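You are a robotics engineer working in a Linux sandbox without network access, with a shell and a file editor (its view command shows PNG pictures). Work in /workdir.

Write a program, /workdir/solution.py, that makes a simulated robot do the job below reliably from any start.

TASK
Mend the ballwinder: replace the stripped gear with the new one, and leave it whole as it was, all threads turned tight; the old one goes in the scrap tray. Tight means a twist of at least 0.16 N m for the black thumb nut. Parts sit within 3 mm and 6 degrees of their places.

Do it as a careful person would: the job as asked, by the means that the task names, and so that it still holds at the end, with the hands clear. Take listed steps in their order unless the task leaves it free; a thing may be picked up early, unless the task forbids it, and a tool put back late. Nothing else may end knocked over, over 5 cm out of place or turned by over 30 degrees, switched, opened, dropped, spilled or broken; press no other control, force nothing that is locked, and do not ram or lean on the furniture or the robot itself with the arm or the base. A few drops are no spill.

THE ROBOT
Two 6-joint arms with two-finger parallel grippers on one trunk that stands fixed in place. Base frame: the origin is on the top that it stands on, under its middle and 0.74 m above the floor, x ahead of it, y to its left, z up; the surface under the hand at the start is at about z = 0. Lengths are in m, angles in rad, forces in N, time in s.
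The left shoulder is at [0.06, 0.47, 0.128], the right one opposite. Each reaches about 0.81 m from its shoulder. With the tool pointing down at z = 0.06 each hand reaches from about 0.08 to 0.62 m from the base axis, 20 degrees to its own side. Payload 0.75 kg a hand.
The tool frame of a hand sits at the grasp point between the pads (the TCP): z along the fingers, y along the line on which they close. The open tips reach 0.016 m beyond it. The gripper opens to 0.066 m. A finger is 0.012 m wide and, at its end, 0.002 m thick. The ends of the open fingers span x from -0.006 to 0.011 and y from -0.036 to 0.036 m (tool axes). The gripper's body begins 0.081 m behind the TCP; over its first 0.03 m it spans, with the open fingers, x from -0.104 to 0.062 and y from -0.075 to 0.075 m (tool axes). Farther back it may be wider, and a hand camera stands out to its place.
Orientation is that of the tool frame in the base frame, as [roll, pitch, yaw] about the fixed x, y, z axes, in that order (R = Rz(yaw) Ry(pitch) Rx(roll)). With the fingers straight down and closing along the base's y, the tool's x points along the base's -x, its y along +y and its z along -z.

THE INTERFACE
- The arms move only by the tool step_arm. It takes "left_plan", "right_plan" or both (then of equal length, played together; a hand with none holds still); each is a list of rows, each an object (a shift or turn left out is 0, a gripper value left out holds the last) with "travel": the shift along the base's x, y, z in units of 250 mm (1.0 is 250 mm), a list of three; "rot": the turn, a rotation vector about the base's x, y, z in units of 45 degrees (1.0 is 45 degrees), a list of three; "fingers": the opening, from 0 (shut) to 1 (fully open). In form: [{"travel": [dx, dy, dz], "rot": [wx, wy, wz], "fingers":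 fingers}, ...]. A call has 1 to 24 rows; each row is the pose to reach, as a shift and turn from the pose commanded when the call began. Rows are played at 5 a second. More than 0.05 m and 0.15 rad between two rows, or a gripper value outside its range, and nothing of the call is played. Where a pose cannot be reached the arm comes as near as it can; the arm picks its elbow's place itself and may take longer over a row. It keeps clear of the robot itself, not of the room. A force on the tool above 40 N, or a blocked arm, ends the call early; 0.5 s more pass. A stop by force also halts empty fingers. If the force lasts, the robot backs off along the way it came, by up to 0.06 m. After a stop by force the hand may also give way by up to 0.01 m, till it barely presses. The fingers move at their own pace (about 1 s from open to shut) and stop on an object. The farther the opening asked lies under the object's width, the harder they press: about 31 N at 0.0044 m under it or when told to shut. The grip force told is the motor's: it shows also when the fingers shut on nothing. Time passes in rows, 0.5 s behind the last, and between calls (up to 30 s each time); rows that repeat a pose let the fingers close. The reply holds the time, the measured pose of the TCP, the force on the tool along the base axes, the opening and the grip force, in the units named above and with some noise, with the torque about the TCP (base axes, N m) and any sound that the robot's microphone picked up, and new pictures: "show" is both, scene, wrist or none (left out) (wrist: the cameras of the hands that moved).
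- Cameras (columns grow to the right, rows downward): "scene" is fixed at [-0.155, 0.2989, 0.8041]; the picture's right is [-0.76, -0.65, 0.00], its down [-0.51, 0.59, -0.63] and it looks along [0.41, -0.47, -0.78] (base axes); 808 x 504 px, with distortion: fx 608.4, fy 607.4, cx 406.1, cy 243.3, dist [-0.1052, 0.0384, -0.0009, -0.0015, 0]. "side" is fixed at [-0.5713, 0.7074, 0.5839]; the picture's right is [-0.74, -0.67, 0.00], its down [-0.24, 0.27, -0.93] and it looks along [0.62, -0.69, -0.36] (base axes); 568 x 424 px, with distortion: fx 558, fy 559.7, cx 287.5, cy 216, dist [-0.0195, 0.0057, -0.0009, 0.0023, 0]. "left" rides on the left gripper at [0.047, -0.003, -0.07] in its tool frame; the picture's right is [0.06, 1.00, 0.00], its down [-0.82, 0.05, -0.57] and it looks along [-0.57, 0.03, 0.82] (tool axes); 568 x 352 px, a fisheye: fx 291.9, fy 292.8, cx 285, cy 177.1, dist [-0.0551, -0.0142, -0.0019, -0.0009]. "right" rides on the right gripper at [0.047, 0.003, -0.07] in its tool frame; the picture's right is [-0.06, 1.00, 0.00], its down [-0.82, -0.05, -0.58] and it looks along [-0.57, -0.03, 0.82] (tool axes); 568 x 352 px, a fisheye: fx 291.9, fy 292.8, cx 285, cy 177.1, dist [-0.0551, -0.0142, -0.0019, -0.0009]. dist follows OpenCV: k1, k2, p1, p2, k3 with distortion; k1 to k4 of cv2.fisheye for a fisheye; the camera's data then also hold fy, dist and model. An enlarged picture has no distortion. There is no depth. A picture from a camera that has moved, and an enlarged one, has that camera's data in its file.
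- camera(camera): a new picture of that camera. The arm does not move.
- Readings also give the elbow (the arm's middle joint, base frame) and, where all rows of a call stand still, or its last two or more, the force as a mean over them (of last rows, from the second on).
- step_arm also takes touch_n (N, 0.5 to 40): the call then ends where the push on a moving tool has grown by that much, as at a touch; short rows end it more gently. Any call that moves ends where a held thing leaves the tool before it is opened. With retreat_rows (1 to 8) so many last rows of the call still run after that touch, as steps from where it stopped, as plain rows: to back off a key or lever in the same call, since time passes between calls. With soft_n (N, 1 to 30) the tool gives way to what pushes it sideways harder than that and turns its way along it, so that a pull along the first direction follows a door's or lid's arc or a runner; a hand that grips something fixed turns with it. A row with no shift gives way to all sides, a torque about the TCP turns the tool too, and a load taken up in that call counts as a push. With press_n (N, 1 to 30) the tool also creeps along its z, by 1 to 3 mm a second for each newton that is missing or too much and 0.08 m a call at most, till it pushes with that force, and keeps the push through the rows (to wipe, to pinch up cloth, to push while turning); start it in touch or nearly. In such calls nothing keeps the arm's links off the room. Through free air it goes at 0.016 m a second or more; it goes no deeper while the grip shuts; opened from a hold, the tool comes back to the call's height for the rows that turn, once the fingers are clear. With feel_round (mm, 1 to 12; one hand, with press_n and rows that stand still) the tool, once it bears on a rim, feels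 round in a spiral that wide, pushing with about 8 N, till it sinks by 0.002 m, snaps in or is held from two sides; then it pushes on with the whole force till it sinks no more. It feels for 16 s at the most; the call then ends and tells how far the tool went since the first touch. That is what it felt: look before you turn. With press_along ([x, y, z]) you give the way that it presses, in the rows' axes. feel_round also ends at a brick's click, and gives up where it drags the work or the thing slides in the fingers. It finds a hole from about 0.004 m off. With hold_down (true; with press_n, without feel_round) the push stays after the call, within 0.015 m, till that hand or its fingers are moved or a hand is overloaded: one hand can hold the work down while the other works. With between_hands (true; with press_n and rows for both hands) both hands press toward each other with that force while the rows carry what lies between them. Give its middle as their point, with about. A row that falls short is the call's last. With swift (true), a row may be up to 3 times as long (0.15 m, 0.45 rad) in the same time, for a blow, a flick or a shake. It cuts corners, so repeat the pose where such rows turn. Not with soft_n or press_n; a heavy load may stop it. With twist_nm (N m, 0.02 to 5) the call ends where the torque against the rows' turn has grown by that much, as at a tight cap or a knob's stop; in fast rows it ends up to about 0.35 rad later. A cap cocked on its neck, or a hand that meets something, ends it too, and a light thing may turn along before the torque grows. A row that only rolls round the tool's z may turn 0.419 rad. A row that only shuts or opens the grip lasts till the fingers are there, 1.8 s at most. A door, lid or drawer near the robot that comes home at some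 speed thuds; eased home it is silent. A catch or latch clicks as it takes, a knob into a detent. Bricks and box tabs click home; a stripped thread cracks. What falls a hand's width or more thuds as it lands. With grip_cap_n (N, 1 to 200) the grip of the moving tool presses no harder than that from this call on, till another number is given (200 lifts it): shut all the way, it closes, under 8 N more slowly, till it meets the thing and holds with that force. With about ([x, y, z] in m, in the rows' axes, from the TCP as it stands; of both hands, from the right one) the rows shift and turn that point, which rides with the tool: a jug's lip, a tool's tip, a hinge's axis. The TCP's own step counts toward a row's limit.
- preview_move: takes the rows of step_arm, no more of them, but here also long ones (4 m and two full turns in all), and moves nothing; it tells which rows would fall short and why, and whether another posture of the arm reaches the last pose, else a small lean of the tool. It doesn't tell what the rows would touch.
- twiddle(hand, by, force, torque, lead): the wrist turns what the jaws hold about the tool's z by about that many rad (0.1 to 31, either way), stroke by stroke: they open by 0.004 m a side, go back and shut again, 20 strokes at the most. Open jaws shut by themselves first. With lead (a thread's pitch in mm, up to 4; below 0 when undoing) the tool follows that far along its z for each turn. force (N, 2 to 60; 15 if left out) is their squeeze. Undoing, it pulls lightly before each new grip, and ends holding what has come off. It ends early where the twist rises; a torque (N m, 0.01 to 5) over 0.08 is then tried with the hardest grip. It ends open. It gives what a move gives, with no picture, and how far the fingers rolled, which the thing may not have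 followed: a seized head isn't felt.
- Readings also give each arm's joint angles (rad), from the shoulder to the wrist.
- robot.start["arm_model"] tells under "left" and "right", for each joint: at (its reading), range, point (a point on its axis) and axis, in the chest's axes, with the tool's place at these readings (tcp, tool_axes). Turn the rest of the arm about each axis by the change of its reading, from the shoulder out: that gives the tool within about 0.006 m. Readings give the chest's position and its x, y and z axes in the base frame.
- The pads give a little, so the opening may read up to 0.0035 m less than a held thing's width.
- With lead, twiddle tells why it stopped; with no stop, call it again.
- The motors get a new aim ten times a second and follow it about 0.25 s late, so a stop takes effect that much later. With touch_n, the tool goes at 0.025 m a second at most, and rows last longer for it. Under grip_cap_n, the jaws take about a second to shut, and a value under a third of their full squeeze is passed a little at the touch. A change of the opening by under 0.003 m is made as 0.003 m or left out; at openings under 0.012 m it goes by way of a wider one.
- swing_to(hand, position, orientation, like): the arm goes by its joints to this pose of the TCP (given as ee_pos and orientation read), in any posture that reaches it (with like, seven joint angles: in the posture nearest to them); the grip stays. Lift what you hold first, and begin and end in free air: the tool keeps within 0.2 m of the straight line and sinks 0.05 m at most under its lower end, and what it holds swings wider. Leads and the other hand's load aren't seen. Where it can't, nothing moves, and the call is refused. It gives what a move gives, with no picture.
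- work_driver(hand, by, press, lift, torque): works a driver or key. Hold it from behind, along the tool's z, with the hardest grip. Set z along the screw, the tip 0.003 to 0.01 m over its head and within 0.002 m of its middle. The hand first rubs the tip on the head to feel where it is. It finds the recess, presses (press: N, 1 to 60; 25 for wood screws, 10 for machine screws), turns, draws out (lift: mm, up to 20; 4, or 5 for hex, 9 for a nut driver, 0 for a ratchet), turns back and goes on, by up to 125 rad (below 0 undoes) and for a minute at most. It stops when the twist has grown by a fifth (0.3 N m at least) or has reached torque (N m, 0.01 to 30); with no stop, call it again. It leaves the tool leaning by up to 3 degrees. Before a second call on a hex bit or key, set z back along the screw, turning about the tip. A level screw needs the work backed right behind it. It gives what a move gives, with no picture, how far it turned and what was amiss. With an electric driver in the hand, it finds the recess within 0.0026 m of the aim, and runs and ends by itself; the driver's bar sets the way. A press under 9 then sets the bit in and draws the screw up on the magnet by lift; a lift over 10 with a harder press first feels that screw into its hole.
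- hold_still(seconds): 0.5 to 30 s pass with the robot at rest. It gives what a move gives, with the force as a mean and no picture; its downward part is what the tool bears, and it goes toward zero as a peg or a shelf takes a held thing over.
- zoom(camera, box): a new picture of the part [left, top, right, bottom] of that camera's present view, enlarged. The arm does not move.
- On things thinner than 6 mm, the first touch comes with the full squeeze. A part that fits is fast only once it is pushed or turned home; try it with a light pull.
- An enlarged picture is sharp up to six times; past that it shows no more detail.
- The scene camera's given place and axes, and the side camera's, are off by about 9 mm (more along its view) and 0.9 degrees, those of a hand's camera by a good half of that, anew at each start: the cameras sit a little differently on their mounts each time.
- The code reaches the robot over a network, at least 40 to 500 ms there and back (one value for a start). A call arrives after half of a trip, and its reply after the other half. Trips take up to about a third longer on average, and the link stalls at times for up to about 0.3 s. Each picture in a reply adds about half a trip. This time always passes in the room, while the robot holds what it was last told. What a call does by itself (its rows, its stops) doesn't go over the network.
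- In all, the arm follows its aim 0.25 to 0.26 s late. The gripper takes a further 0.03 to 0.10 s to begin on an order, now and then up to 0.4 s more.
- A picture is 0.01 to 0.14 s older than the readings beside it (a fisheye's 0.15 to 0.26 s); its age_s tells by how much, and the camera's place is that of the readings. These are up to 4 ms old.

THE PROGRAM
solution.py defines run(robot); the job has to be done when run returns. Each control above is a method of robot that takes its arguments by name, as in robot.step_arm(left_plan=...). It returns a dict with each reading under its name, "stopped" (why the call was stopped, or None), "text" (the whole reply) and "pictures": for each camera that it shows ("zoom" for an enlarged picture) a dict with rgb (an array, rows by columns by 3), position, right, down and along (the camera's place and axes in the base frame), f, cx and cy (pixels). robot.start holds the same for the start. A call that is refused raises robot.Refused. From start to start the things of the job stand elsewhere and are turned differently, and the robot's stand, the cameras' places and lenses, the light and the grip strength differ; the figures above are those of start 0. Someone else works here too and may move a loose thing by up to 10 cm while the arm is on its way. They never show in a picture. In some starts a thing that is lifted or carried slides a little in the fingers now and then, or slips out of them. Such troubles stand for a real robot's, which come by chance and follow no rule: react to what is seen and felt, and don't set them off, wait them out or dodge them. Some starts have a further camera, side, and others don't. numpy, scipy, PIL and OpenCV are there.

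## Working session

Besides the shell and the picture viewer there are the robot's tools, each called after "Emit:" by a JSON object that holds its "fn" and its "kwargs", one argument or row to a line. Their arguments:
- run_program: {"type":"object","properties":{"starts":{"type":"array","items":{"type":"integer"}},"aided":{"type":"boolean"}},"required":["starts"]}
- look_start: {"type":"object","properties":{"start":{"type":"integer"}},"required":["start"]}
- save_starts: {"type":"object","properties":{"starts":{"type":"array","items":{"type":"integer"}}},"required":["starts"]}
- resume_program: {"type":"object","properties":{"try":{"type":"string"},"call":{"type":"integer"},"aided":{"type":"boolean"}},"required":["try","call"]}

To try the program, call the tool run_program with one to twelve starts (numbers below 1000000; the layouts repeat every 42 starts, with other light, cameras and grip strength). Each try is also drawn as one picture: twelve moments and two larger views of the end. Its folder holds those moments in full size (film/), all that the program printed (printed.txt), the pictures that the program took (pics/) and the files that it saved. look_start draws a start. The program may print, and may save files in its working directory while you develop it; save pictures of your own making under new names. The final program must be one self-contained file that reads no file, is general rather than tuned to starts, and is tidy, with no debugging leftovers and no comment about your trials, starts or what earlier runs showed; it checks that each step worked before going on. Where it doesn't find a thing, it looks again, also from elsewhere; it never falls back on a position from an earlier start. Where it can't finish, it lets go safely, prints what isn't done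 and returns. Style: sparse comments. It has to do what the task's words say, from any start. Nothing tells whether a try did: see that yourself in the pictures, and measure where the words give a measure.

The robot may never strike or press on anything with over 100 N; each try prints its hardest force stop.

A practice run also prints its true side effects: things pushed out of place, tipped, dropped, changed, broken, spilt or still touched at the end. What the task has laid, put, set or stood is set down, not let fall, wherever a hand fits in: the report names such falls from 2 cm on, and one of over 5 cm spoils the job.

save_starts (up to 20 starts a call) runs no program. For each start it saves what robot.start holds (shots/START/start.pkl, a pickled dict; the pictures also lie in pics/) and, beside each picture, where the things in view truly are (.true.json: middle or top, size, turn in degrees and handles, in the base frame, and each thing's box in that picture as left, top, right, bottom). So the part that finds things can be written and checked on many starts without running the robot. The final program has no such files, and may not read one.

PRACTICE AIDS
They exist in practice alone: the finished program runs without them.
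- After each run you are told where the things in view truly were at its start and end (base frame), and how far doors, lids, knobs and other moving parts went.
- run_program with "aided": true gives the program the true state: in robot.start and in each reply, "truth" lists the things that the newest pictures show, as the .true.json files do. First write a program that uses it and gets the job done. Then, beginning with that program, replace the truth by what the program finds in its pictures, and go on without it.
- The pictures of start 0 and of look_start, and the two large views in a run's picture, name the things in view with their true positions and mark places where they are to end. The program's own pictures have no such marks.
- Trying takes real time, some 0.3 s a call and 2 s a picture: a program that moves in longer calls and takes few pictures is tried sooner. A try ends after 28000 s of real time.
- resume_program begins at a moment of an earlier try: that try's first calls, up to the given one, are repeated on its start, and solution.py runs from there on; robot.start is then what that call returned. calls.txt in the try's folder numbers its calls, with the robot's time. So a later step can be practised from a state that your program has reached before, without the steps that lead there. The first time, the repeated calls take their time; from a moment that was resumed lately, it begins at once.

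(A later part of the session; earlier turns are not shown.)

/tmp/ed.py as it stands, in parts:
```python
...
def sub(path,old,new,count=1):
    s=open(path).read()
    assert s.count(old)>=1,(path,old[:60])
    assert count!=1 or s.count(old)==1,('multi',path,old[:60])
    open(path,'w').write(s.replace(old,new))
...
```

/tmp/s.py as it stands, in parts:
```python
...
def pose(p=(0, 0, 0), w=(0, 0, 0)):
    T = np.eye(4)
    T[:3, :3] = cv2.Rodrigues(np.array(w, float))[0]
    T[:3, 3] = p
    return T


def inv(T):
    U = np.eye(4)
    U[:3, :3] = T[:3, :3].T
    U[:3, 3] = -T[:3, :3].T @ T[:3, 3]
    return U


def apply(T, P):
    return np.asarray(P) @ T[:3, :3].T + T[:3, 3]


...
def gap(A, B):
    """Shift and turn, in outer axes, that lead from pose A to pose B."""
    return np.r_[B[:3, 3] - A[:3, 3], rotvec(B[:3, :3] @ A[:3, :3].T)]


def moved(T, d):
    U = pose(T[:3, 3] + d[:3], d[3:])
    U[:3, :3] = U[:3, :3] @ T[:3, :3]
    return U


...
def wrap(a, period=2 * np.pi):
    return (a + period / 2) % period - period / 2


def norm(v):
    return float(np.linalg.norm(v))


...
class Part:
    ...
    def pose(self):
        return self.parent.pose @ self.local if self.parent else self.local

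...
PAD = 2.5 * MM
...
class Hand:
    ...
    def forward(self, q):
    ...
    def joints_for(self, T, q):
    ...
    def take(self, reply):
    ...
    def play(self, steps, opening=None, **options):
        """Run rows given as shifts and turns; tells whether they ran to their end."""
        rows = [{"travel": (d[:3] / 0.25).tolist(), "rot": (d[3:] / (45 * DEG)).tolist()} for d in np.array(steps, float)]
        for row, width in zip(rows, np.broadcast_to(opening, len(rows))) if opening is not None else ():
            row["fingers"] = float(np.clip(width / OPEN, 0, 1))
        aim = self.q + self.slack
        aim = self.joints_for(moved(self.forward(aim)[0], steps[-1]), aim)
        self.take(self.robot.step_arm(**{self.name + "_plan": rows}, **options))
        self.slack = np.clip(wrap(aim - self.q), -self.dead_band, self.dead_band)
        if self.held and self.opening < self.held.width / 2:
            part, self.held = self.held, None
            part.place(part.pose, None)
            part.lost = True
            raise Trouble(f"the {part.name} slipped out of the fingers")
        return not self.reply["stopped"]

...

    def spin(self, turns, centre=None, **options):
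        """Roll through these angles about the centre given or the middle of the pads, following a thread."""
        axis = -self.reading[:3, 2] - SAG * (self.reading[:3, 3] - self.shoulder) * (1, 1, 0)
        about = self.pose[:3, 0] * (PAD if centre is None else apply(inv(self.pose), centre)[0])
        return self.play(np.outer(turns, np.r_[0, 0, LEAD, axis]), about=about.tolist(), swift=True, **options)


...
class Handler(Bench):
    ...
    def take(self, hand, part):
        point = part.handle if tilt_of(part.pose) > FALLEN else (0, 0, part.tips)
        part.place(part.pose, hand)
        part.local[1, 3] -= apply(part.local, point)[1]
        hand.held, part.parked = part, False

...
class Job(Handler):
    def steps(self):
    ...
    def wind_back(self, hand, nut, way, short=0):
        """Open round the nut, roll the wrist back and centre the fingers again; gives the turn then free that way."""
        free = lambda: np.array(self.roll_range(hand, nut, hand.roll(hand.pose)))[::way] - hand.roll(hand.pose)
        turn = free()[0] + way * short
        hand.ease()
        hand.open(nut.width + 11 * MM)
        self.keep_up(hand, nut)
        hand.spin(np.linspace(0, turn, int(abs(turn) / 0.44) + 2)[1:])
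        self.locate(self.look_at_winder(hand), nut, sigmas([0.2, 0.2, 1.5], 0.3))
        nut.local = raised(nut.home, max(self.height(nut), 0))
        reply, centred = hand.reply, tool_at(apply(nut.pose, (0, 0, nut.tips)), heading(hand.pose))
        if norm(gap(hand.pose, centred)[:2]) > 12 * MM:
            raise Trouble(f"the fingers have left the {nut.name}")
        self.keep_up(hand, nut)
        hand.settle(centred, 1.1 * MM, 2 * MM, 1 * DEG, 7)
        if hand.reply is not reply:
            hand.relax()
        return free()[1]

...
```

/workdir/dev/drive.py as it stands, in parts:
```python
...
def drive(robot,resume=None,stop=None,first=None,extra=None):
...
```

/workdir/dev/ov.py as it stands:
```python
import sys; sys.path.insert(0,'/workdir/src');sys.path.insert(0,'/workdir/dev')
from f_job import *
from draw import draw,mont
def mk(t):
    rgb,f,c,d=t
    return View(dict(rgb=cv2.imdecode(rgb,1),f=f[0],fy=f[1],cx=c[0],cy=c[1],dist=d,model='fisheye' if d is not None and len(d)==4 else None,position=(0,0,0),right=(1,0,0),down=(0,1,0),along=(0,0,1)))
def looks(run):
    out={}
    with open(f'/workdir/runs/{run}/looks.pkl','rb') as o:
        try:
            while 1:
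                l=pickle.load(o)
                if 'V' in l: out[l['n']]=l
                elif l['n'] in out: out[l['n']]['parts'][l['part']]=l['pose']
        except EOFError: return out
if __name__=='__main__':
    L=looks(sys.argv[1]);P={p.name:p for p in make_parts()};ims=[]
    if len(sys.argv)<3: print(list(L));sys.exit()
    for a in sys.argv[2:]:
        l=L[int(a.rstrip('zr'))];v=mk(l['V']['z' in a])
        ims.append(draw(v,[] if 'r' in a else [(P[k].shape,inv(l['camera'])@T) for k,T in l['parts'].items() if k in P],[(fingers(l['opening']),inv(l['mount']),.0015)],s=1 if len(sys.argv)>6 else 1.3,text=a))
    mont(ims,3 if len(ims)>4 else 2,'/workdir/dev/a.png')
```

```bash
cd /workdir && cat src/a_geom.py dev/drive.py dev/stub.py dev/stub_drop.py dev/calls.py dev/tipz.py dev/strokes.py; cat dev/tr.sh; ls runs | tail -30
```

```text
from itertools import chain

import cv2
import numpy as np
from scipy.linalg import block_diag
from scipy.spatial import ConvexHull
from scipy.spatial.transform import Rotation

MM = 1e-3
DEG = np.pi / 180


# ---------------------------------------------------------------- poses

def pose(p=(0, 0, 0), w=(0, 0, 0)):
    T = np.eye(4)
    T[:3, :3] = cv2.Rodrigues(np.array(w, float))[0]
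    T[:3, 3] = p
    return T


def inv(T):
    U = np.eye(4)
    U[:3, :3] = T[:3, :3].T
    U[:3, 3] = -T[:3, :3].T @ T[:3, 3]
    return U


def apply(T, P):
    return np.asarray(P) @ T[:3, :3].T + T[:3, 3]


def rotvec(R):
    return Rotation.from_matrix(R[:3, :3]).as_rotvec()


def gap(A, B):
    """Shift and turn, in outer axes, that lead from pose A to pose B."""
    return np.r_[B[:3, 3] - A[:3, 3], rotvec(B[:3, :3] @ A[:3, :3].T)]


def moved(T, d):
    U = pose(T[:3, 3] + d[:3], d[3:])
    U[:3, :3] = U[:3, :3] @ T[:3, :3]
    return U


def raised(T, dz):
    return pose((0, 0, dz)) @ T


def flat(x, y, z=0.0, yaw=0.0):
    return pose((x, y, z), (0, 0, yaw))


def down(p, yaw, lean=0.0):
    """Tool pose with the fingers down, leaning toward yaw, where the camera looks too."""
    return flat(*p, yaw) @ pose(w=(0, np.pi - lean, 0))


def yaw_of(T):
    return np.arctan2(T[1, 0], T[0, 0])


def heading(T):
    return np.arctan2(-T[0, 1], T[1, 1])


def tilt_of(T):
    return np.arccos(np.clip(T[2, 2], -1, 1))


def spins(count):
    return [flat(0, 0, 0, 2 * np.pi * i / count) for i in range(count)]


def wrap(a, period=2 * np.pi):
    return (a + period / 2) % period - period / 2


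def norm(v):
    return float(np.linalg.norm(v))


def sigmas(mm, degrees):
    return np.r_[np.broadcast_to(mm, 3) * MM, np.broadcast_to(degrees, 3) * DEG]
import sys; sys.path.insert(0,'/workdir/src')
import traceback,glob,shutil,os
from f_job import *
CUR=[0]
STATE=('parent','local','lost','fast','parked')
def drive(robot,resume=None,stop=None,first=None,extra=None):
    t0=time.time();name='';i=-1
    if resume:
        path,=glob.glob('/workdir/runs/%s/state_%s_*.pkl'%resume);job=pickle.load(open(path,'rb'));k=resume[1];job.robot.r=robot;job.robot.Refused=robot.Refused;job.robot.start=robot.start;job.work=None
        for p,q in zip(job.parts,make_parts()): p.__dict__.update({a:b for a,b in q.__dict__.items() if a not in STATE})
    else: job=Job(Tap(robot));k=0
    try:
        if first: first(job)
        for i,(name,step) in enumerate(job.steps()):
            if i<k: continue
            if i>k: pickle.dump(job,open('state_%d_%d.pkl'%(i,job.robot.n),'wb'))
            if i==stop: break
            CUR[0]=i
            trace(job,'=====',i,name,'t=%.0f real=%.0f'%(job.robot.t,time.time()-t0));job.attempt(step)
        else: print('ALL DONE')
        if extra: extra(job)
    except Exception as e:
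        trace(job,'FAILED',traceback.format_exc()[-900:]);print('FAILED in',i,name,repr(e)[:200])
    pickle.dump(SPRING,open('spring.pkl','wb'))
    print('real %.0f'%(time.time()-t0))

def dropper(plan):
    """plan: {step index: fraction of the first carry}; the fingers let go there, once"""
    def first(job):
        play=Hand.play;todo=dict(plan)
        def hooked(h,steps,opening=None,**o):
            k=CUR[0]
            if h.held and k in todo and sys._getframe(1).f_code.co_name=='travel':
                n=max(int(todo.pop(k)*len(steps)),1);w=h.opening+.012
                play(h,steps[:n],opening,**o)
                trace(job,'DROP',h.held.name,f(apply(inv(job.winder.pose),h.held.pose[:3,3])/MM))
                return play(h,np.zeros((3,6)),[w,w,0])
            return play(h,steps,opening,**o)
        Hand.play=hooked
    return first
import sys; sys.path.insert(0,'/workdir/dev')
from drive import *
def run(robot): drive(robot)
import sys; sys.path.insert(0,'/workdir/dev')
from drive import *
PLANS={0:{1:.5,6:.4,9:.7},8:{2:.3,5:.5,12:.5},2:{3:.5,7:.6,10:.3},22:{4:.6,8:.6,11:.5},
       17:{1:.1,7:.9,10:.9},9:{2:.7,6:.1,11:.9},27:{3:.1,8:.95,9:.3},24:{4:.1,5:.1,12:.9}}
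def run(robot): drive(robot,first=dropper(PLANS[int(os.getcwd().split('start')[-1])]))
import sys; sys.path.insert(0,'/workdir/src')
from f_job import *
S=pickle.load(open(f'/workdir/runs/{sys.argv[1]}/spring.pkl','rb'));a,b=map(int,sys.argv[2:4])
for p,s in zip(S,S[1:]):
    n,k,sp,h,q,sl,st,T,F,M,J,stop,o=s
    if a<=n<=b: print(n,k[:4],'cmd',f(st[1:3]*1e3),'mv',f(gap(p[7],T)[1:3]*1e3),'z %.1f'%(T[2,3]*1e3-16),'dq',f((q-p[4])[[1,2,4]]*1e3),'sl',f(sl[[1,2,4]]*1e3),'tq',f((-J.T@np.r_[F,M]/STIFFNESS)[[1,2,4]]*1e3))
import sys,re; sys.path.insert(0,'/workdir/dev')
from ov import *
for run in sys.argv[1:]:
    L=looks(run);last=None;out={};step=0
    for l in open(f'/workdir/runs/{run}/trace.txt'):
        w=l.split()
        if len(w)<3: continue
        if w[1]=='=====': step=int(w[2])
        if w[1]=='look': last=int(w[0])
        if w[1]=='hand' and w[2]=='wound':
            k=L[last];T=inv(k['W'])@k['camera']@inv(k['mount'])
            out.setdefault(step,[]).append('%.0f>%.0f'%(apply(T,(PAD,0,TIP))[2]*1e3-45,float(re.search(r'tip \[\S+ \S+ (\S+)\]',l)[1])-45))
    for s,v in out.items(): print(run[4:],s,' '.join(v))
import sys,re
for run in sys.argv[1:]:
    print(run);row=''
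    for l in open(f'/workdir/runs/{run}/trace.txt'):
        l=l.replace('-0.0','0.0')
        if ' wound ' in l: row='%s %s tip %s'%(l.split()[0],l.split()[3],re.search(r'tip (\[.*?\])',l)[1])
        elif 'hand shut' in l and row: row+=' > '+re.search(r'tip (\[.*?\])',l)[1]+' op '+l.split()[-1]
        elif ' drift ' in l: print(re.sub(r'\b0\.','.',row+' '+re.search(r'nut.*\] W',l)[0][:-2]));row=''
        elif 'SETBACK' in l or ('!!' in l and 'torque' not in l and 'heard' not in l): print(row,l.strip()[:150])
#!/bin/bash
# usage: tr.sh RUN from to [grep -v pattern]
awk -v a=$2 -v b=$3 '$2=="====="{k=$3} k>=a&&k<=b' /workdir/runs/$1/trace.txt | grep -vE "${4:-^$}" | sed 's/nut by the crank/nutA/;s/nut by the cone/nutB/;s/-0\.0/0/g;s/\b0\.0\b/0/g;s/\b0\././g'
034_start34
035_start22
035_start34
036_start22
036_start34
037_start22
038_start12
038_start21
038_start22
038_start27
038_start3
038_start34
038_start35
038_start59
039_start3
040_start3
041_start3
042_start0
042_start17
042_start2
042_start22
042_start24
042_start27
042_start8
042_start9
043_start21
043_start22
043_start3
043_start35
044_start35
```

```bash
cd /workdir && cat dev/ed.py && python3 - <<'E'
import sys; sys.path.insert(0,'dev')
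from ed import *
sub(D,'''        aim = self.q + self.slack
        aim = self.joints_for(moved(self.forward(aim)[0], steps[-1]), aim)
        self.take(self.robot.step_arm(**{self.name + "_plan": rows}, **options))
        self.slack = np.clip(wrap(aim - self.q), -self.dead_band, self.dead_band)
''','''        start, about = self.forward(self.q + self.slack)[0], np.array(options.get("about", (0, 0, 0)))
        aims = [pose(about - apply(pose(w=d[3:]), about)) @ moved(start, d) for d in steps]
        self.take(self.robot.step_arm(**{self.name + "_plan": rows}, **options))
        aim = min(aims, key=lambda T: norm(gap(T, self.reading))) if self.reply["stopped"] else aims[-1]
        self.slack = np.clip(self.joints_for(aim, self.q) - self.q, -self.dead_band, self.dead_band)
''')
sub(F,'''        hand.spin(np.linspace(0, turn, int(abs(turn) / 0.44) + 2)[1:])
''','''        hand.spin(np.linspace(0, turn, int(abs(turn) / 0.44) + 2)[1:], nut.centre)
''')
sub(D,'''    def spin(self, turns, centre=None, **options):
        """Roll through these angles about the centre given or the middle of the pads, following a thread."""''','''    def spin(self, turns, centre, **options):
        """Roll through these angles about a centre between the pads, following a thread."""''')
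sub(D,'''(PAD if centre is None else apply(inv(self.pose), centre)[0])''','''apply(inv(self.pose), centre)[0]''')
E
python3 dev/build.py /tmp/s.py; cat > solution.py <<'E'
import sys; sys.path.insert(0,'/workdir/dev')
from drive import *
def run(robot): drive(robot,stop=3)
E
cat src/devlog.py
```

```text
import sys,re
def sub(path,old,new,count=1):
    s=open(path).read()
    assert s.count(old)>=1,(path,old[:60])
    assert count!=1 or s.count(old)==1,('multi',path,old[:60])
    open(path,'w').write(s.replace(old,new))
def setdef(path,name,new):
    """replace def `name` (function or method) with new text"""
    L=open(path).read().split('\n')
    idx=[i for i,l in enumerate(L) if re.match(r'\s*def %s\('%name,l)]
    assert len(idx)==1,(path,name,idx)
    i=idx[0];ind=len(L[i])-len(L[i].lstrip());j=i+1
    while j<len(L) and (not L[j].strip() or len(L[j])-len(L[j].lstrip())>ind): j+=1
    while not L[j-1].strip(): j-=1
    if not new.strip():
        while j<len(L) and not L[j].strip(): j+=1
        L[i:j]=[]
    else: L[i:j]=new.strip('\n').split('\n')
    open(path,'w').write('\n'.join(L).rstrip('\n')+'\n')
A,B,C,D,E,F=['/workdir/src/%s.py'%n for n in('a_geom','b_view','c_shapes','d_hand','e_bench','f_job')]
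unused globals set()
1825 lines; longest 125
import numpy as np, pickle, time
from a_geom import *
f=lambda v:'['+' '.join('%.1f'%x for x in np.ravel(v))+']'
fg=lambda d:f(np.array(d)/([MM]*3+[DEG]*3))
NAMES={'base':'ballwinder base','tray':'scrap tray','cone':'winding cone','crank':'ballwinder crank','bridge':'bridge plate','nut by the crank':'black thumb nut','nut by the cone':'black thumb nut'}
MID={'cone':(0,0,.045),'crank':(0,-.0207,.024),'bridge':(0,0,.003),'tray':(0,0,.0125),'nut by the crank':(0,0,.0073),'nut by the cone':(0,0,.0073)}
T0=time.time()
def truerel(b,part,T):
    tr=b.robot.truth;B=tr.get('ballwinder base');c=tr.get(NAMES.get(part.name,part.name))
    if not B or not c: return ''
    B=B[0];mine=apply(inv(b.winder.pose)@T,MID.get(part.name,(0,0,.01)));Wt=inv(flat(*B['centre'][:2],0,B['yaw']*DEG))
    t=min(c,key=lambda t:norm(apply(Wt,t['centre'])-mine))
    return 'true-est %s tilt %s'%(f((apply(Wt,t['centre'])-mine)/MM).replace('.0',''),t['tilt'])
def trace(b,tag,*a):
    if tag=='look':
        h,s,*a=a;a=[h.name[0]]+a
        with open('looks.pkl','ab') as o: pickle.dump(dict(n=b.robot.n,hand=h.name,camera=s.camera,mount=h.mount,opening=h.opening,W=b.winder.pose,q=h.q,reading=h.reading,parts={p.name:p.pose for p in b.others()},fitted=[p.name for p in b.parts if p.parent is b.winder],V=[(cv2.imencode('.jpg',v.rgb.astype(np.uint8),[1,93])[1],v.f,v.centre,v.dist) for v in s.views]),o)
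    if tag in('locate','spot'):
        p,T,*a=a;a=[p.name,fg(gap(p.pose,T)) if p.local is not None else f(T[:3,3]/MM),*a,truerel(b,p,T)]
        with open('looks.pkl','ab') as o: pickle.dump(dict(n=b.robot.n,part=p.name,pose=T),o)
    if tag=='hand':
        h,*a=a;a=[*a,h.name[0],'tip',f(apply(inv(b.winder.pose)@h.pose,(.0025,0,.016))*1e3),'ax',f(h.pose[:2,2]/DEG),'roll %.1f'%h.roll(h.pose),'F',f(h.force),'Tz %.2f op %.1f'%(h.torque[2],h.opening*1e3)]
    with open('trace.txt','a') as o: print(b.robot.n,tag,*a,file=o)
class Tap:
    def __init__(s,robot,n=0): s.r=robot;s.n=n;s.start=robot.start;s.Refused=robot.Refused;s.truth={};s.t=0
    def __getstate__(s): return dict(n=s.n,truth=s.truth,t=s.t)
    def __getattr__(s,k):
        if k.startswith('__') or k=='r': raise AttributeError(k)
        def call(**a):
            s.n+=1;r=getattr(s.r,k)(**a);new={};s.t=r.get('t',s.t)
            for t in r.get('truth') or []:
                if 'centre' in t: new.setdefault(t['name'],[]).append(t)
            s.truth.update(new)
            ex=[l for l in r['text'].split('\n') if l and not l.startswith(('left_','right_','chest','t:','taken','left joints','right joints','stops so far')) and 'times; it' not in l]
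            if ex and k!='preview_move':
                with open('trace.txt','a') as o: print(s.n,'!!',k,' / '.join(ex)[:230].replace('; the commanded pose is now the measured one',''),file=o)
            return r
        return call
```

```bash
cd /workdir && ls runs/038_start22 | head -30; grep -h '!!' runs/038_start*/trace.txt runs/042*/trace.txt | sed 's/^[0-9]* //; s/[0-9.]\+/N/g' | cut -c1-200 | sort | uniq -c | sort -rn | head -20; head -5 runs/038_start22/calls.txt
```

```text
calls.txt
film.png
looks.pkl
printed.txt
solution.py
state_10_889.pkl
state_11_1109.pkl
state_12_1179.pkl
state_13_1244.pkl
state_1_33.pkl
state_2_100.pkl
state_3_270.pkl
state_4_340.pkl
state_5_467.pkl
state_6_516.pkl
state_7_572.pkl
state_8_640.pkl
state_9_724.pkl
trace.txt
    219 !! step_arm left hand out of reach, approached as far as the arm can: row N (row N: the arm would meet the robot's body; short by N m and N rad)
     90 !! step_arm right hand out of reach, approached as far as the arm can: row N (row N: the arm would meet the robot's body; short by N m and N rad)
     30 !! step_arm heard: pop
     28 !! step_arm stopped in row N (right hand): the torque grew by the amount asked
     20 !! step_arm stopped in row N (left hand): the torque grew by the amount asked
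     20 !! step_arm heard: snap
     11 !! step_arm stopped in row N (right hand): the force on the tool passed its limit at N N (the readings are from after the stop)
      5 !! step_arm right hand out of reach, approached as far as the arm can: row N (row N: the arm can't take that pose from this posture; short by N m and N rad)
      5 !! step_arm left hand out of reach, approached as far as the arm can: row N (row N: the arm can't take that pose from this posture; short by N m and N rad)
      3 !! step_arm right hand out of reach, approached as far as the arm can: row N (row N: joint N at its end (N is at the shoulder); short by N m and N rad)
      1 !! step_arm left hand out of reach, approached as far as the arm can: row N (row N: the arm is stretched; short by N m and N rad)
1 3.7 s step_arm
2 6.7 s step_arm
3 7.8 s hold_still
4 7.9 s camera
5 8.0 s zoom
```

```bash
cd /workdir && python3 - <<'E'
import sys; sys.path.insert(0,'dev')
from ed import *
sub(D,'''        start, about = self.forward(self.q + self.slack)[0], np.array(options.get("about", (0, 0, 0)))
        aims = [pose(about - apply(pose(w=d[3:]), about)) @ moved(start, d) for d in steps]
        self.take(self.robot.step_arm(**{self.name + "_plan": rows}, **options))
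        aim = min(aims, key=lambda T: norm(gap(T, self.reading))) if self.reply["stopped"] else aims[-1]
        self.slack = np.clip(self.joints_for(aim, self.q) - self.q, -self.dead_band, self.dead_band)
''','''        about = np.array(options.get("about", (0, 0, 0)))
        aim = pose(about - apply(pose(w=steps[-1][3:]), about)) @ moved(self.forward(self.q + self.slack)[0], steps[-1])
        self.take(self.robot.step_arm(**{self.name + "_plan": rows}, **options))
        aim = self.q if self.reply["stopped"] else self.joints_for(aim, self.q)
        self.slack = np.clip(aim - self.q, -self.dead_band, self.dead_band)
''')
sub('src/devlog.py',".replace('; the commanded pose is now the measured one','')",".replace('; the commanded pose is now the measured one','=')")
E
grep -h "meet the robot" runs/038_start*/trace.txt | head -3; for r in runs/038_start*; do echo $r $(grep -c "meet the robot" $r/trace.txt); done
```

```text
runs/038_start12 0
runs/038_start21 0
runs/038_start22 0
runs/038_start27 0
runs/038_start3 0
runs/038_start34 0
runs/038_start35 0
runs/038_start59 0
```

Emit:
{"fn": "run_program", "kwargs": {
  "starts": [35,22,3,21],
  "aided": true
}}

```text
start 35: the program ran to its end; ended at 375 s after 367 calls; force stops 0; side effects: none; picture: runs/045_start35/film.png
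truly, at the start (base frame, m): large drive gear middle [0.11, -0.147, 0.035], turned 90.0 degrees; spindle pinion middle [0.11, -0.059, 0.035], turned 90.0 degrees; new gear middle [0.249, -0.006, 0.01], turned 31.0 degrees; bridge plate middle [0.11, -0.1, 0.042], turned 90.0 degrees; black thumb nut middle [0.11, -0.2, 0.052], turned 90.0 degrees; black thumb nut middle [0.11, 0.0, 0.052], turned 90.0 degrees; ballwinder crank middle [0.131, -0.147, 0.073], turned 90.0 degrees; winding cone middle [0.11, -0.059, 0.094], turned 90.0 degrees; stripped gear middle [0.11, -0.091, 0.028], turned 90.0 degrees; scrap tray top [0.047, 0.232, 0.004], turned -147.0 degrees; ballwinder base middle [0.11, -0.1, 0.029], turned 90.0 degrees
truly, at the end (base frame, m): large drive gear middle [0.11, -0.147, 0.035], turned 90.0 degrees; spindle pinion middle [0.11, -0.059, 0.035], turned 80.0 degrees; new gear middle [0.249, -0.006, 0.01], turned 31.0 degrees; bridge plate middle [0.11, -0.1, 0.042], turned 90.0 degrees; black thumb nut middle [0.11, -0.2, 0.052], turned 90.0 degrees; black thumb nut middle [0.186, 0.065, 0.008], turned -138.0 degrees; ballwinder crank middle [0.131, -0.147, 0.073], turned 90.0 degrees; winding cone middle [0.113, 0.096, 0.045], turned -34.0 degrees; stripped gear middle [0.11, -0.091, 0.028], turned 90.0 degrees; scrap tray top [0.047, 0.232, 0.004], turned -147.0 degrees; scrap tray middle [0.047, 0.232, 0.013], turned -147.0 degrees; ballwinder base middle [0.11, -0.1, 0.029], turned 90.0 degrees
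Setback: the fingers missed the nut by the cone.
Setback: the nut by the cone came off its stud.
real 570

start 22: the program ran to its end; ended at 309 s after 305 calls; force stops 0; side effects: none; picture: runs/045_start22/film.png
truly, at the start (base frame, m): large drive gear middle [0.11, -0.147, 0.035], turned 90.0 degrees; spindle pinion middle [0.11, -0.059, 0.035], turned 90.0 degrees; new gear middle [0.162, 0.06, 0.01], turned 35.0 degrees; bridge plate middle [0.11, -0.1, 0.042], turned 90.0 degrees; black thumb nut middle [0.11, -0.2, 0.052], turned 90.0 degrees; black thumb nut middle [0.11, 0.0, 0.052], turned 90.0 degrees; ballwinder crank middle [0.131, -0.147, 0.073], turned 90.0 degrees; winding cone middle [0.11, -0.059, 0.094], turned 90.0 degrees; stripped gear middle [0.11, -0.091, 0.028], turned 90.0 degrees; scrap tray top [0.209, 0.235, 0.004], turned 73.0 degrees; ballwinder base middle [0.11, -0.1, 0.029], turned 90.0 degrees; scrap tray middle [0.209, 0.235, 0.013], turned 73.0 degrees
truly, at the end (base frame, m): large drive gear middle [0.11, -0.145, 0.035], turned 91.0 degrees; spindle pinion middle [0.109, -0.057, 0.035], turned 79.0 degrees; new gear middle [0.162, 0.06, 0.01], turned 35.0 degrees; bridge plate middle [0.109, -0.098, 0.042], turned 91.0 degrees; black thumb nut middle [0.11, -0.198, 0.052], turned 91.0 degrees; black thumb nut middle [0.214, 0.0, 0.008], turned 176.0 degrees; ballwinder crank middle [0.131, -0.144, 0.073], turned 91.0 degrees; winding cone middle [0.086, 0.117, 0.045], turned -44.0 degrees; stripped gear middle [0.109, -0.089, 0.028], turned 91.0 degrees; scrap tray top [0.209, 0.235, 0.004], turned 73.0 degrees; ballwinder base middle [0.109, -0.098, 0.029], turned 91.0 degrees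; scrap tray middle [0.209, 0.235, 0.013], turned 73.0 degrees; leaflet middle [-0.193, -0.06, 0.133], turned 94.0 degrees
real 486

start 3: the program ran to its end; ended at 334 s after 268 calls; force stops 0; side effects: none; picture: runs/045_start3/film.png
truly, at the start (base frame, m): large drive gear middle [0.14, 0.097, 0.035], turned -90.0 degrees; spindle pinion middle [0.14, 0.009, 0.035], turned -90.0 degrees; new gear middle [0.034, -0.158, 0.01], turned -20.0 degrees; bridge plate middle [0.14, 0.05, 0.042], turned -90.0 degrees; black thumb nut middle [0.14, 0.15, 0.052], turned -90.0 degrees; black thumb nut middle [0.14, -0.05, 0.052], turned -90.0 degrees; ballwinder crank middle [0.119, 0.097, 0.073], turned -90.0 degrees; winding cone middle [0.14, 0.009, 0.094], turned -90.0 degrees; stripped gear middle [0.14, 0.041, 0.028], turned -90.0 degrees; scrap tray top [0.172, -0.243, 0.004], turned -173.0 degrees; leaflet middle [0.394, 0.01, 0.133], turned -103.0 degrees; scrap tray middle [0.172, -0.243, 0.013], turned -173.0 degrees; ballwinder base middle [0.14, 0.05, 0.029], turned -90.0 degrees
truly, at the end (base frame, m): large drive gear middle [0.14, 0.097, 0.035], turned -90.0 degrees; spindle pinion middle [0.14, 0.009, 0.035], turned -89.0 degrees; new gear middle [0.034, -0.158, 0.01], turned -20.0 degrees; bridge plate middle [0.14, 0.049, 0.042], turned -90.0 degrees; black thumb nut middle [0.14, 0.149, 0.052], turned -90.0 degrees; black thumb nut middle [0.143, -0.116, 0.008], turned 103.0 degrees; ballwinder crank middle [0.119, 0.097, 0.073], turned -90.0 degrees; winding cone middle [0.017, -0.255, 0.045], turned 62.0 degrees; stripped gear middle [0.14, 0.04, 0.028], turned -90.0 degrees; scrap tray top [0.172, -0.243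, 0.004], turned -173.0 degrees; scrap tray middle [0.172, -0.243, 0.013], turned -173.0 degrees; ballwinder base middle [0.14, 0.049, 0.029], turned -90.0 degrees; leaflet middle [0.394, 0.01, 0.133], turned -103.0 degrees
real 500

start 21: the program ran to its end; ended at 361 s after 375 calls; force stops 0; side effects: none; picture: runs/045_start21/film.png
truly, at the start (base frame, m): large drive gear middle [0.11, -0.147, 0.035], turned 90.0 degrees; spindle pinion middle [0.11, -0.059, 0.035], turned 90.0 degrees; new gear middle [0.239, 0.097, 0.01], turned -23.0 degrees; bridge plate middle [0.11, -0.1, 0.042], turned 90.0 degrees; black thumb nut middle [0.11, -0.2, 0.052], turned 90.0 degrees; black thumb nut middle [0.11, 0.0, 0.052], turned 90.0 degrees; ballwinder crank middle [0.131, -0.147, 0.073], turned 90.0 degrees; winding cone middle [0.11, -0.059, 0.094], turned 90.0 degrees; stripped gear middle [0.11, -0.091, 0.028], turned 90.0 degrees; scrap tray top [0.06, 0.256, 0.004], turned 53.0 degrees; ballwinder base middle [0.11, -0.1, 0.029], turned 90.0 degrees; scrap tray middle [0.06, 0.256, 0.013], turned 53.0 degrees
truly, at the end (base frame, m): large drive gear middle [0.11, -0.147, 0.035], turned 91.0 degrees; spindle pinion middle [0.11, -0.059, 0.035], turned 77.0 degrees; new gear middle [0.239, 0.097, 0.01], turned -23.0 degrees; bridge plate middle [0.11, -0.1, 0.042], turned 90.0 degrees; black thumb nut middle [0.11, -0.2, 0.052], turned 90.0 degrees; black thumb nut middle [0.209, -0.003, 0.008], turned 112.0 degrees; ballwinder crank middle [0.131, -0.147, 0.073], turned 91.0 degrees; winding cone middle [0.114, 0.098, 0.045], turned -29.0 degrees; stripped gear middle [0.11, -0.091, 0.028], turned 90.0 degrees;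 scrap tray top [0.06, 0.256, 0.004], turned 53.0 degrees; ballwinder base middle [0.11, -0.1, 0.029], turned 90.0 degrees; scrap tray middle [0.06, 0.256, 0.013], turned 53.0 degrees; leaflet middle [-0.211, -0.024, 0.133], turned 107.0 degrees
real 575
```

```bash
cd /workdir && python3 dev/tipz.py 045_start35 045_start22 045_start21 045_start3; python3 dev/strokes.py 045_start35 045_start21; python3 dev/tipz.py 038_start35 038_start22 038_start21 038_start34 038_start3
```

```text
start35 2 5>7 9>5 12>5 12>7 10>6 11>0 8>8 8>7 8>6 3>10 15>2 13>6 9>10 16>10 15>8
start22 2 1>4 4>4 9>4 10>6 15>6 9>5 7>6 12>7 8>7 15>8 14>8 5>8 6>9
start21 2 4>4 5>4 9>3 5>3 14>4 9>6 13>4 8>5 8>7 12>6 11>7 12>8 9>6 2>10 15>10 13>11 15>10 17>11 16>11
start3 2 2>6 9>7 9>7 10>9 13>8 10>8 9>9 11>10 12>8 10>11 8>9
045_start35
134 h=1.3 tip [98.9 .0 51.6] > [98.8 -.3 51.7] op 23.2 nut [.3 .2 .3] spring [1.7 -.4 .4]
148 h=.5 tip [98.7 .4 50.3] > [99.9 -.1 50.3] op 23.8 nut [.2 .1 .0] spring [2.3 3.7 -5.0]
163 h=.7 tip [100.5 -.1 49.7] > [100.2 -.3 49.7] op 24.2 nut [.6 .4 .1] spring [1.0 .4 -1.0]
178 h=1.1 tip [99.5 1.5 51.7] > [99.7 -.1 51.3] op 22.7 nut [.0 -.7 .3] spring [.2 3.0 -4.3]
191 h=1.6 tip [100.8 -.9 51.3] > [100.8 .0 51.2] op 24.2 nut [.3 -.1 .4] spring [1.9 2.1 -3.1]
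201 h=2.2 tip [101.6 0.0 45.4] > [101.6 -0.1 44.8] op 30.4 202 SETBACK the fingers missed the nut by the cone
242 h=2.6 tip [99.9 -.1 52.6] > [100.2 .2 52.6] op 23.4 nut [-.5 .4 .1] spring [.6 -3.3 2.6]
251 h=1.9 tip [99.1 .4 51.8] > [99.7 .9 51.5] op 24.3 nut [-.6 .2 .1] spring [1.2 3.8 -8.5]
263 h=2.5 tip [100.2 -.2 50.9] > [100.2 .0 51.0] op 23.8 nut [-1.3 -2.4 1.0] spring [3.0 6.3 -6.9]
273 h=3.1 tip [98.9 -.9 55.0] > [99.2 1.7 55.7] op 22.9 nut [-1.2 -.4 .7] spring [5.5 2.9 -4.6]
283 h=3.9 tip [100.6 .1 47.4] > [100.9 -.3 46.8] op 23.7 nut [-1.1 .1 -.7] spring [1.1 5.3 -9.7]
296 h=4.7 tip [99.0 1.5 51.5] > [99.2 2.1 50.1] op 24.2 nut [-1.8 -.1 .3] spring [2.1 5.2 -8.8]
309 h=5.2 tip [99.3 .4 54.9] > [100.1 .7 54.5] op 24.2 nut [-1.1 -.5 .4] spring [2.9 3.9 -8.2]
322 h=5.8 tip [99.2 1.1 55.2] > [99.6 1.4 55.2] op 24.2 nut [-1.3 -.4 .5] spring [4.4 4.6 -4.9]
335 h=6.3 tip [100.8 -.4 53.1] > [101.4 -.7 53.1] op 24.2 nut [-1.7 -.6 5.0] spring [.2 1.7 -1.2]
 341 SETBACK the nut by the cone came off its stud
045_start21
124 h=.9 tip [100.9 .3 49.4] > [100.8 .2 49.4] op 22.7 nut [-.2 .1 .2] spring [-.1 4.6 -7.2]
134 h=.4 tip [99.2 .3 48.8] > [99.5 -.1 48.8] op 23.9 nut [.5 2.4 -.1] spring [-2.0 .2 -6.5]
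146 h=.5 tip [101.2 .4 47.8] > [101.3 .6 47.7] op 23.9 nut [-.1 -.2 .1] spring [-.3 5.0 -5.7]
155 h=1.0 tip [100.0 .7 48.4] > [100.3 .2 47.1] op 24.2 nut [-.5 .1 -.7] spring [4.3 3.4 -7.8]
170 h=1.4 tip [100.3 .1 49.2] > [100.3 .0 49.2] op 23.8 nut [-.1 .4 .3] spring [1.8 2.7 -3.2]
184 h=1.7 tip [100.3 -.1 51.3] > [100.5 .5 51.4] op 22.6 nut [-.4 -.1 .3] spring [.4 1.6 -2.7]
196 h=2.2 tip [101.4 -.1 49.2] > [101.4 .4 49.1] op 23.9 nut [.2 .0 .0] spring [-1.1 .9 -1.5]
205 h=2.7 tip [99.4 .3 50.1] > [99.4 -.1 49.2] op 24.2 nut [-.1 -.3 -.2] spring [1.0 4.4 -10.0]
220 h=2.8 tip [100.5 .3 51.8] > [100.5 .2 51.9] op 23.4 nut [.2 .4 .2] spring [2.1 4.3 -5.2]
234 h=3.4 tip [100.7 -.2 51.0] > [100.8 .2 51.0] op 23.0 nut [.0 .1 .4] spring [2.8 3.4 -3.4]
247 h=3.9 tip [99.6 -.2 51.7] > [99.9 .1 52.0] op 23.9 nut [-.3 -.1 .0] spring [.2 3.0 -6.9]
263 h=4.4 tip [100.1 .9 52.5] > [101.0 .3 51.6] op 24.2 nut [.1 -.1 .1] spring [-2.0 3.8 -5.1]
276 h=4.8 tip [100.3 .0 50.5] > [100.1 -.1 50.5] op 23.6 nut [-.3 -.9 -1.0] spring [1.9 2.9 -4.4]
287 h=5.3 tip [99.4 .5 54.6] > [99.4 .0 54.6] op 23.4 nut [.1 1.5 .6] spring [-2.8 -2.3 .9]
297 h=5.4 tip [98.2 .5 54.7] > [98.3 -.6 54.7] op 23.9 nut [.0 .4 .4] spring [-1.9 1.9 -4.5]
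310 h=6.1 tip [99.0 .2 55.8] > [100.5 .2 55.8] op 24.2 nut [-.1 .1 .5] spring [-.6 .7 -1.1]
325 h=6.0 tip [99.7 .5 55.3] > [99.0 .2 55.5] op 23.2 nut [-1.0 -1.1 .1] spring [.1 1.1 -1.8]
338 h=6.4 tip [100.4 -.6 56.0] > [100.0 -.4 55.7] op 23.8 nut [.4 -.2 -.1] spring [6.8 2.8 -1.3]
start35 2 5>5 5>3 10>4 1>7 12>8 13>7 14>6 11>6 11>7 13>6 10>5 3>8 9>9 13>9 15>8 6>11 17>10 14>9 5>8
start35 4 4>3 1>5 6>6 6>6 5>6 5>8 6>8 7>9 9>7 8>9 10>10
start35 9 11>11 10>10 9>10 9>9 8>8 8>8 7>7 6>6 4>6 4>4
start35 10 6>12 7>8 32>7 2>10 14>9 4>9 4>7 3>8 7>6 3>7 1>8 11>6 3>6 1>6 4>5 1>6 5>4 5>2
start22 2 6>6 6>3 8>7 11>7 14>5 10>5 1>2 3>8 11>9 13>10 16>8 14>10
start22 4 6>3 2>6 6>5 4>6 5>7 7>7 8>8 6>10 8>11 10>11 10>10
start22 9 11>11 9>9 9>10 9>9 8>9 6>8 9>6 5>6 4>5 3>4
start22 10 11>12 14>10 15>10 15>8 14>6 13>5 10>8 11>6 10>8 13>5 10>6 6>4
start21 2 4>4 3>4 2>0 0>2 6>5 12>6 11>3 0>7 12>6 8>7 7>6 10>7 10>9 13>9 14>10 15>9 14>5 3>8 6>11 16>10
start21 4 4>4 5>5 4>6 4>5 3>7 7>7 6>8 7>8 6>9 8>11 9>10 9>11
start21 9 11>11 10>11 9>10 9>9 7>8 7>8 6>7 5>7 5>6 5>6 4>5
start21 10 6>10 0>10 8>10 9>9 6>8 2>6 6>9 9>7 3>8 4>8 2>9 9>7 2>8 12>6 0>8 4>6 5>4 0>6 0>5 5>5
start34 2 6>5 6>4 5>4 8>4 9>6 11>6 10>8 13>5 11>9 12>3 1>10 13>10 11>10 15>12 17>10 14>11
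start34 4 1>5 5>5 3>6 4>7 6>6 5>8 7>7 7>9 8>10 9>10 9>11
start34 9 9>12 10>10 11>10 9>9 9>8 8>8 6>7 6>6 5>6 5>4 3>4
start34 10 5>12 14>10 6>8 4>9 5>9 6>8 2>8 3>9 12>6 3>6 2>7 3>6 8>6 0>7 7>4 4>5 5>5
start3 2 3>3 2>7 7>6 6>7 7>7 8>8 5>8 7>9 10>10 9>9 6>11
start3 4 6>2 2>6 6>5 5>6 5>5 4>8 8>8 7>9 10>10 9>10 10>9
start3 9 8>11 9>9 8>8 7>8 6>7 5>6 5>5 4>6 5>4 5>4 4>5
start3 10 11>11 10>10 10>11 11>10 8>8 9>8 -3>7 9>9 13>6 4>6 9>3 1>6 9>1 3>1 1>7
```

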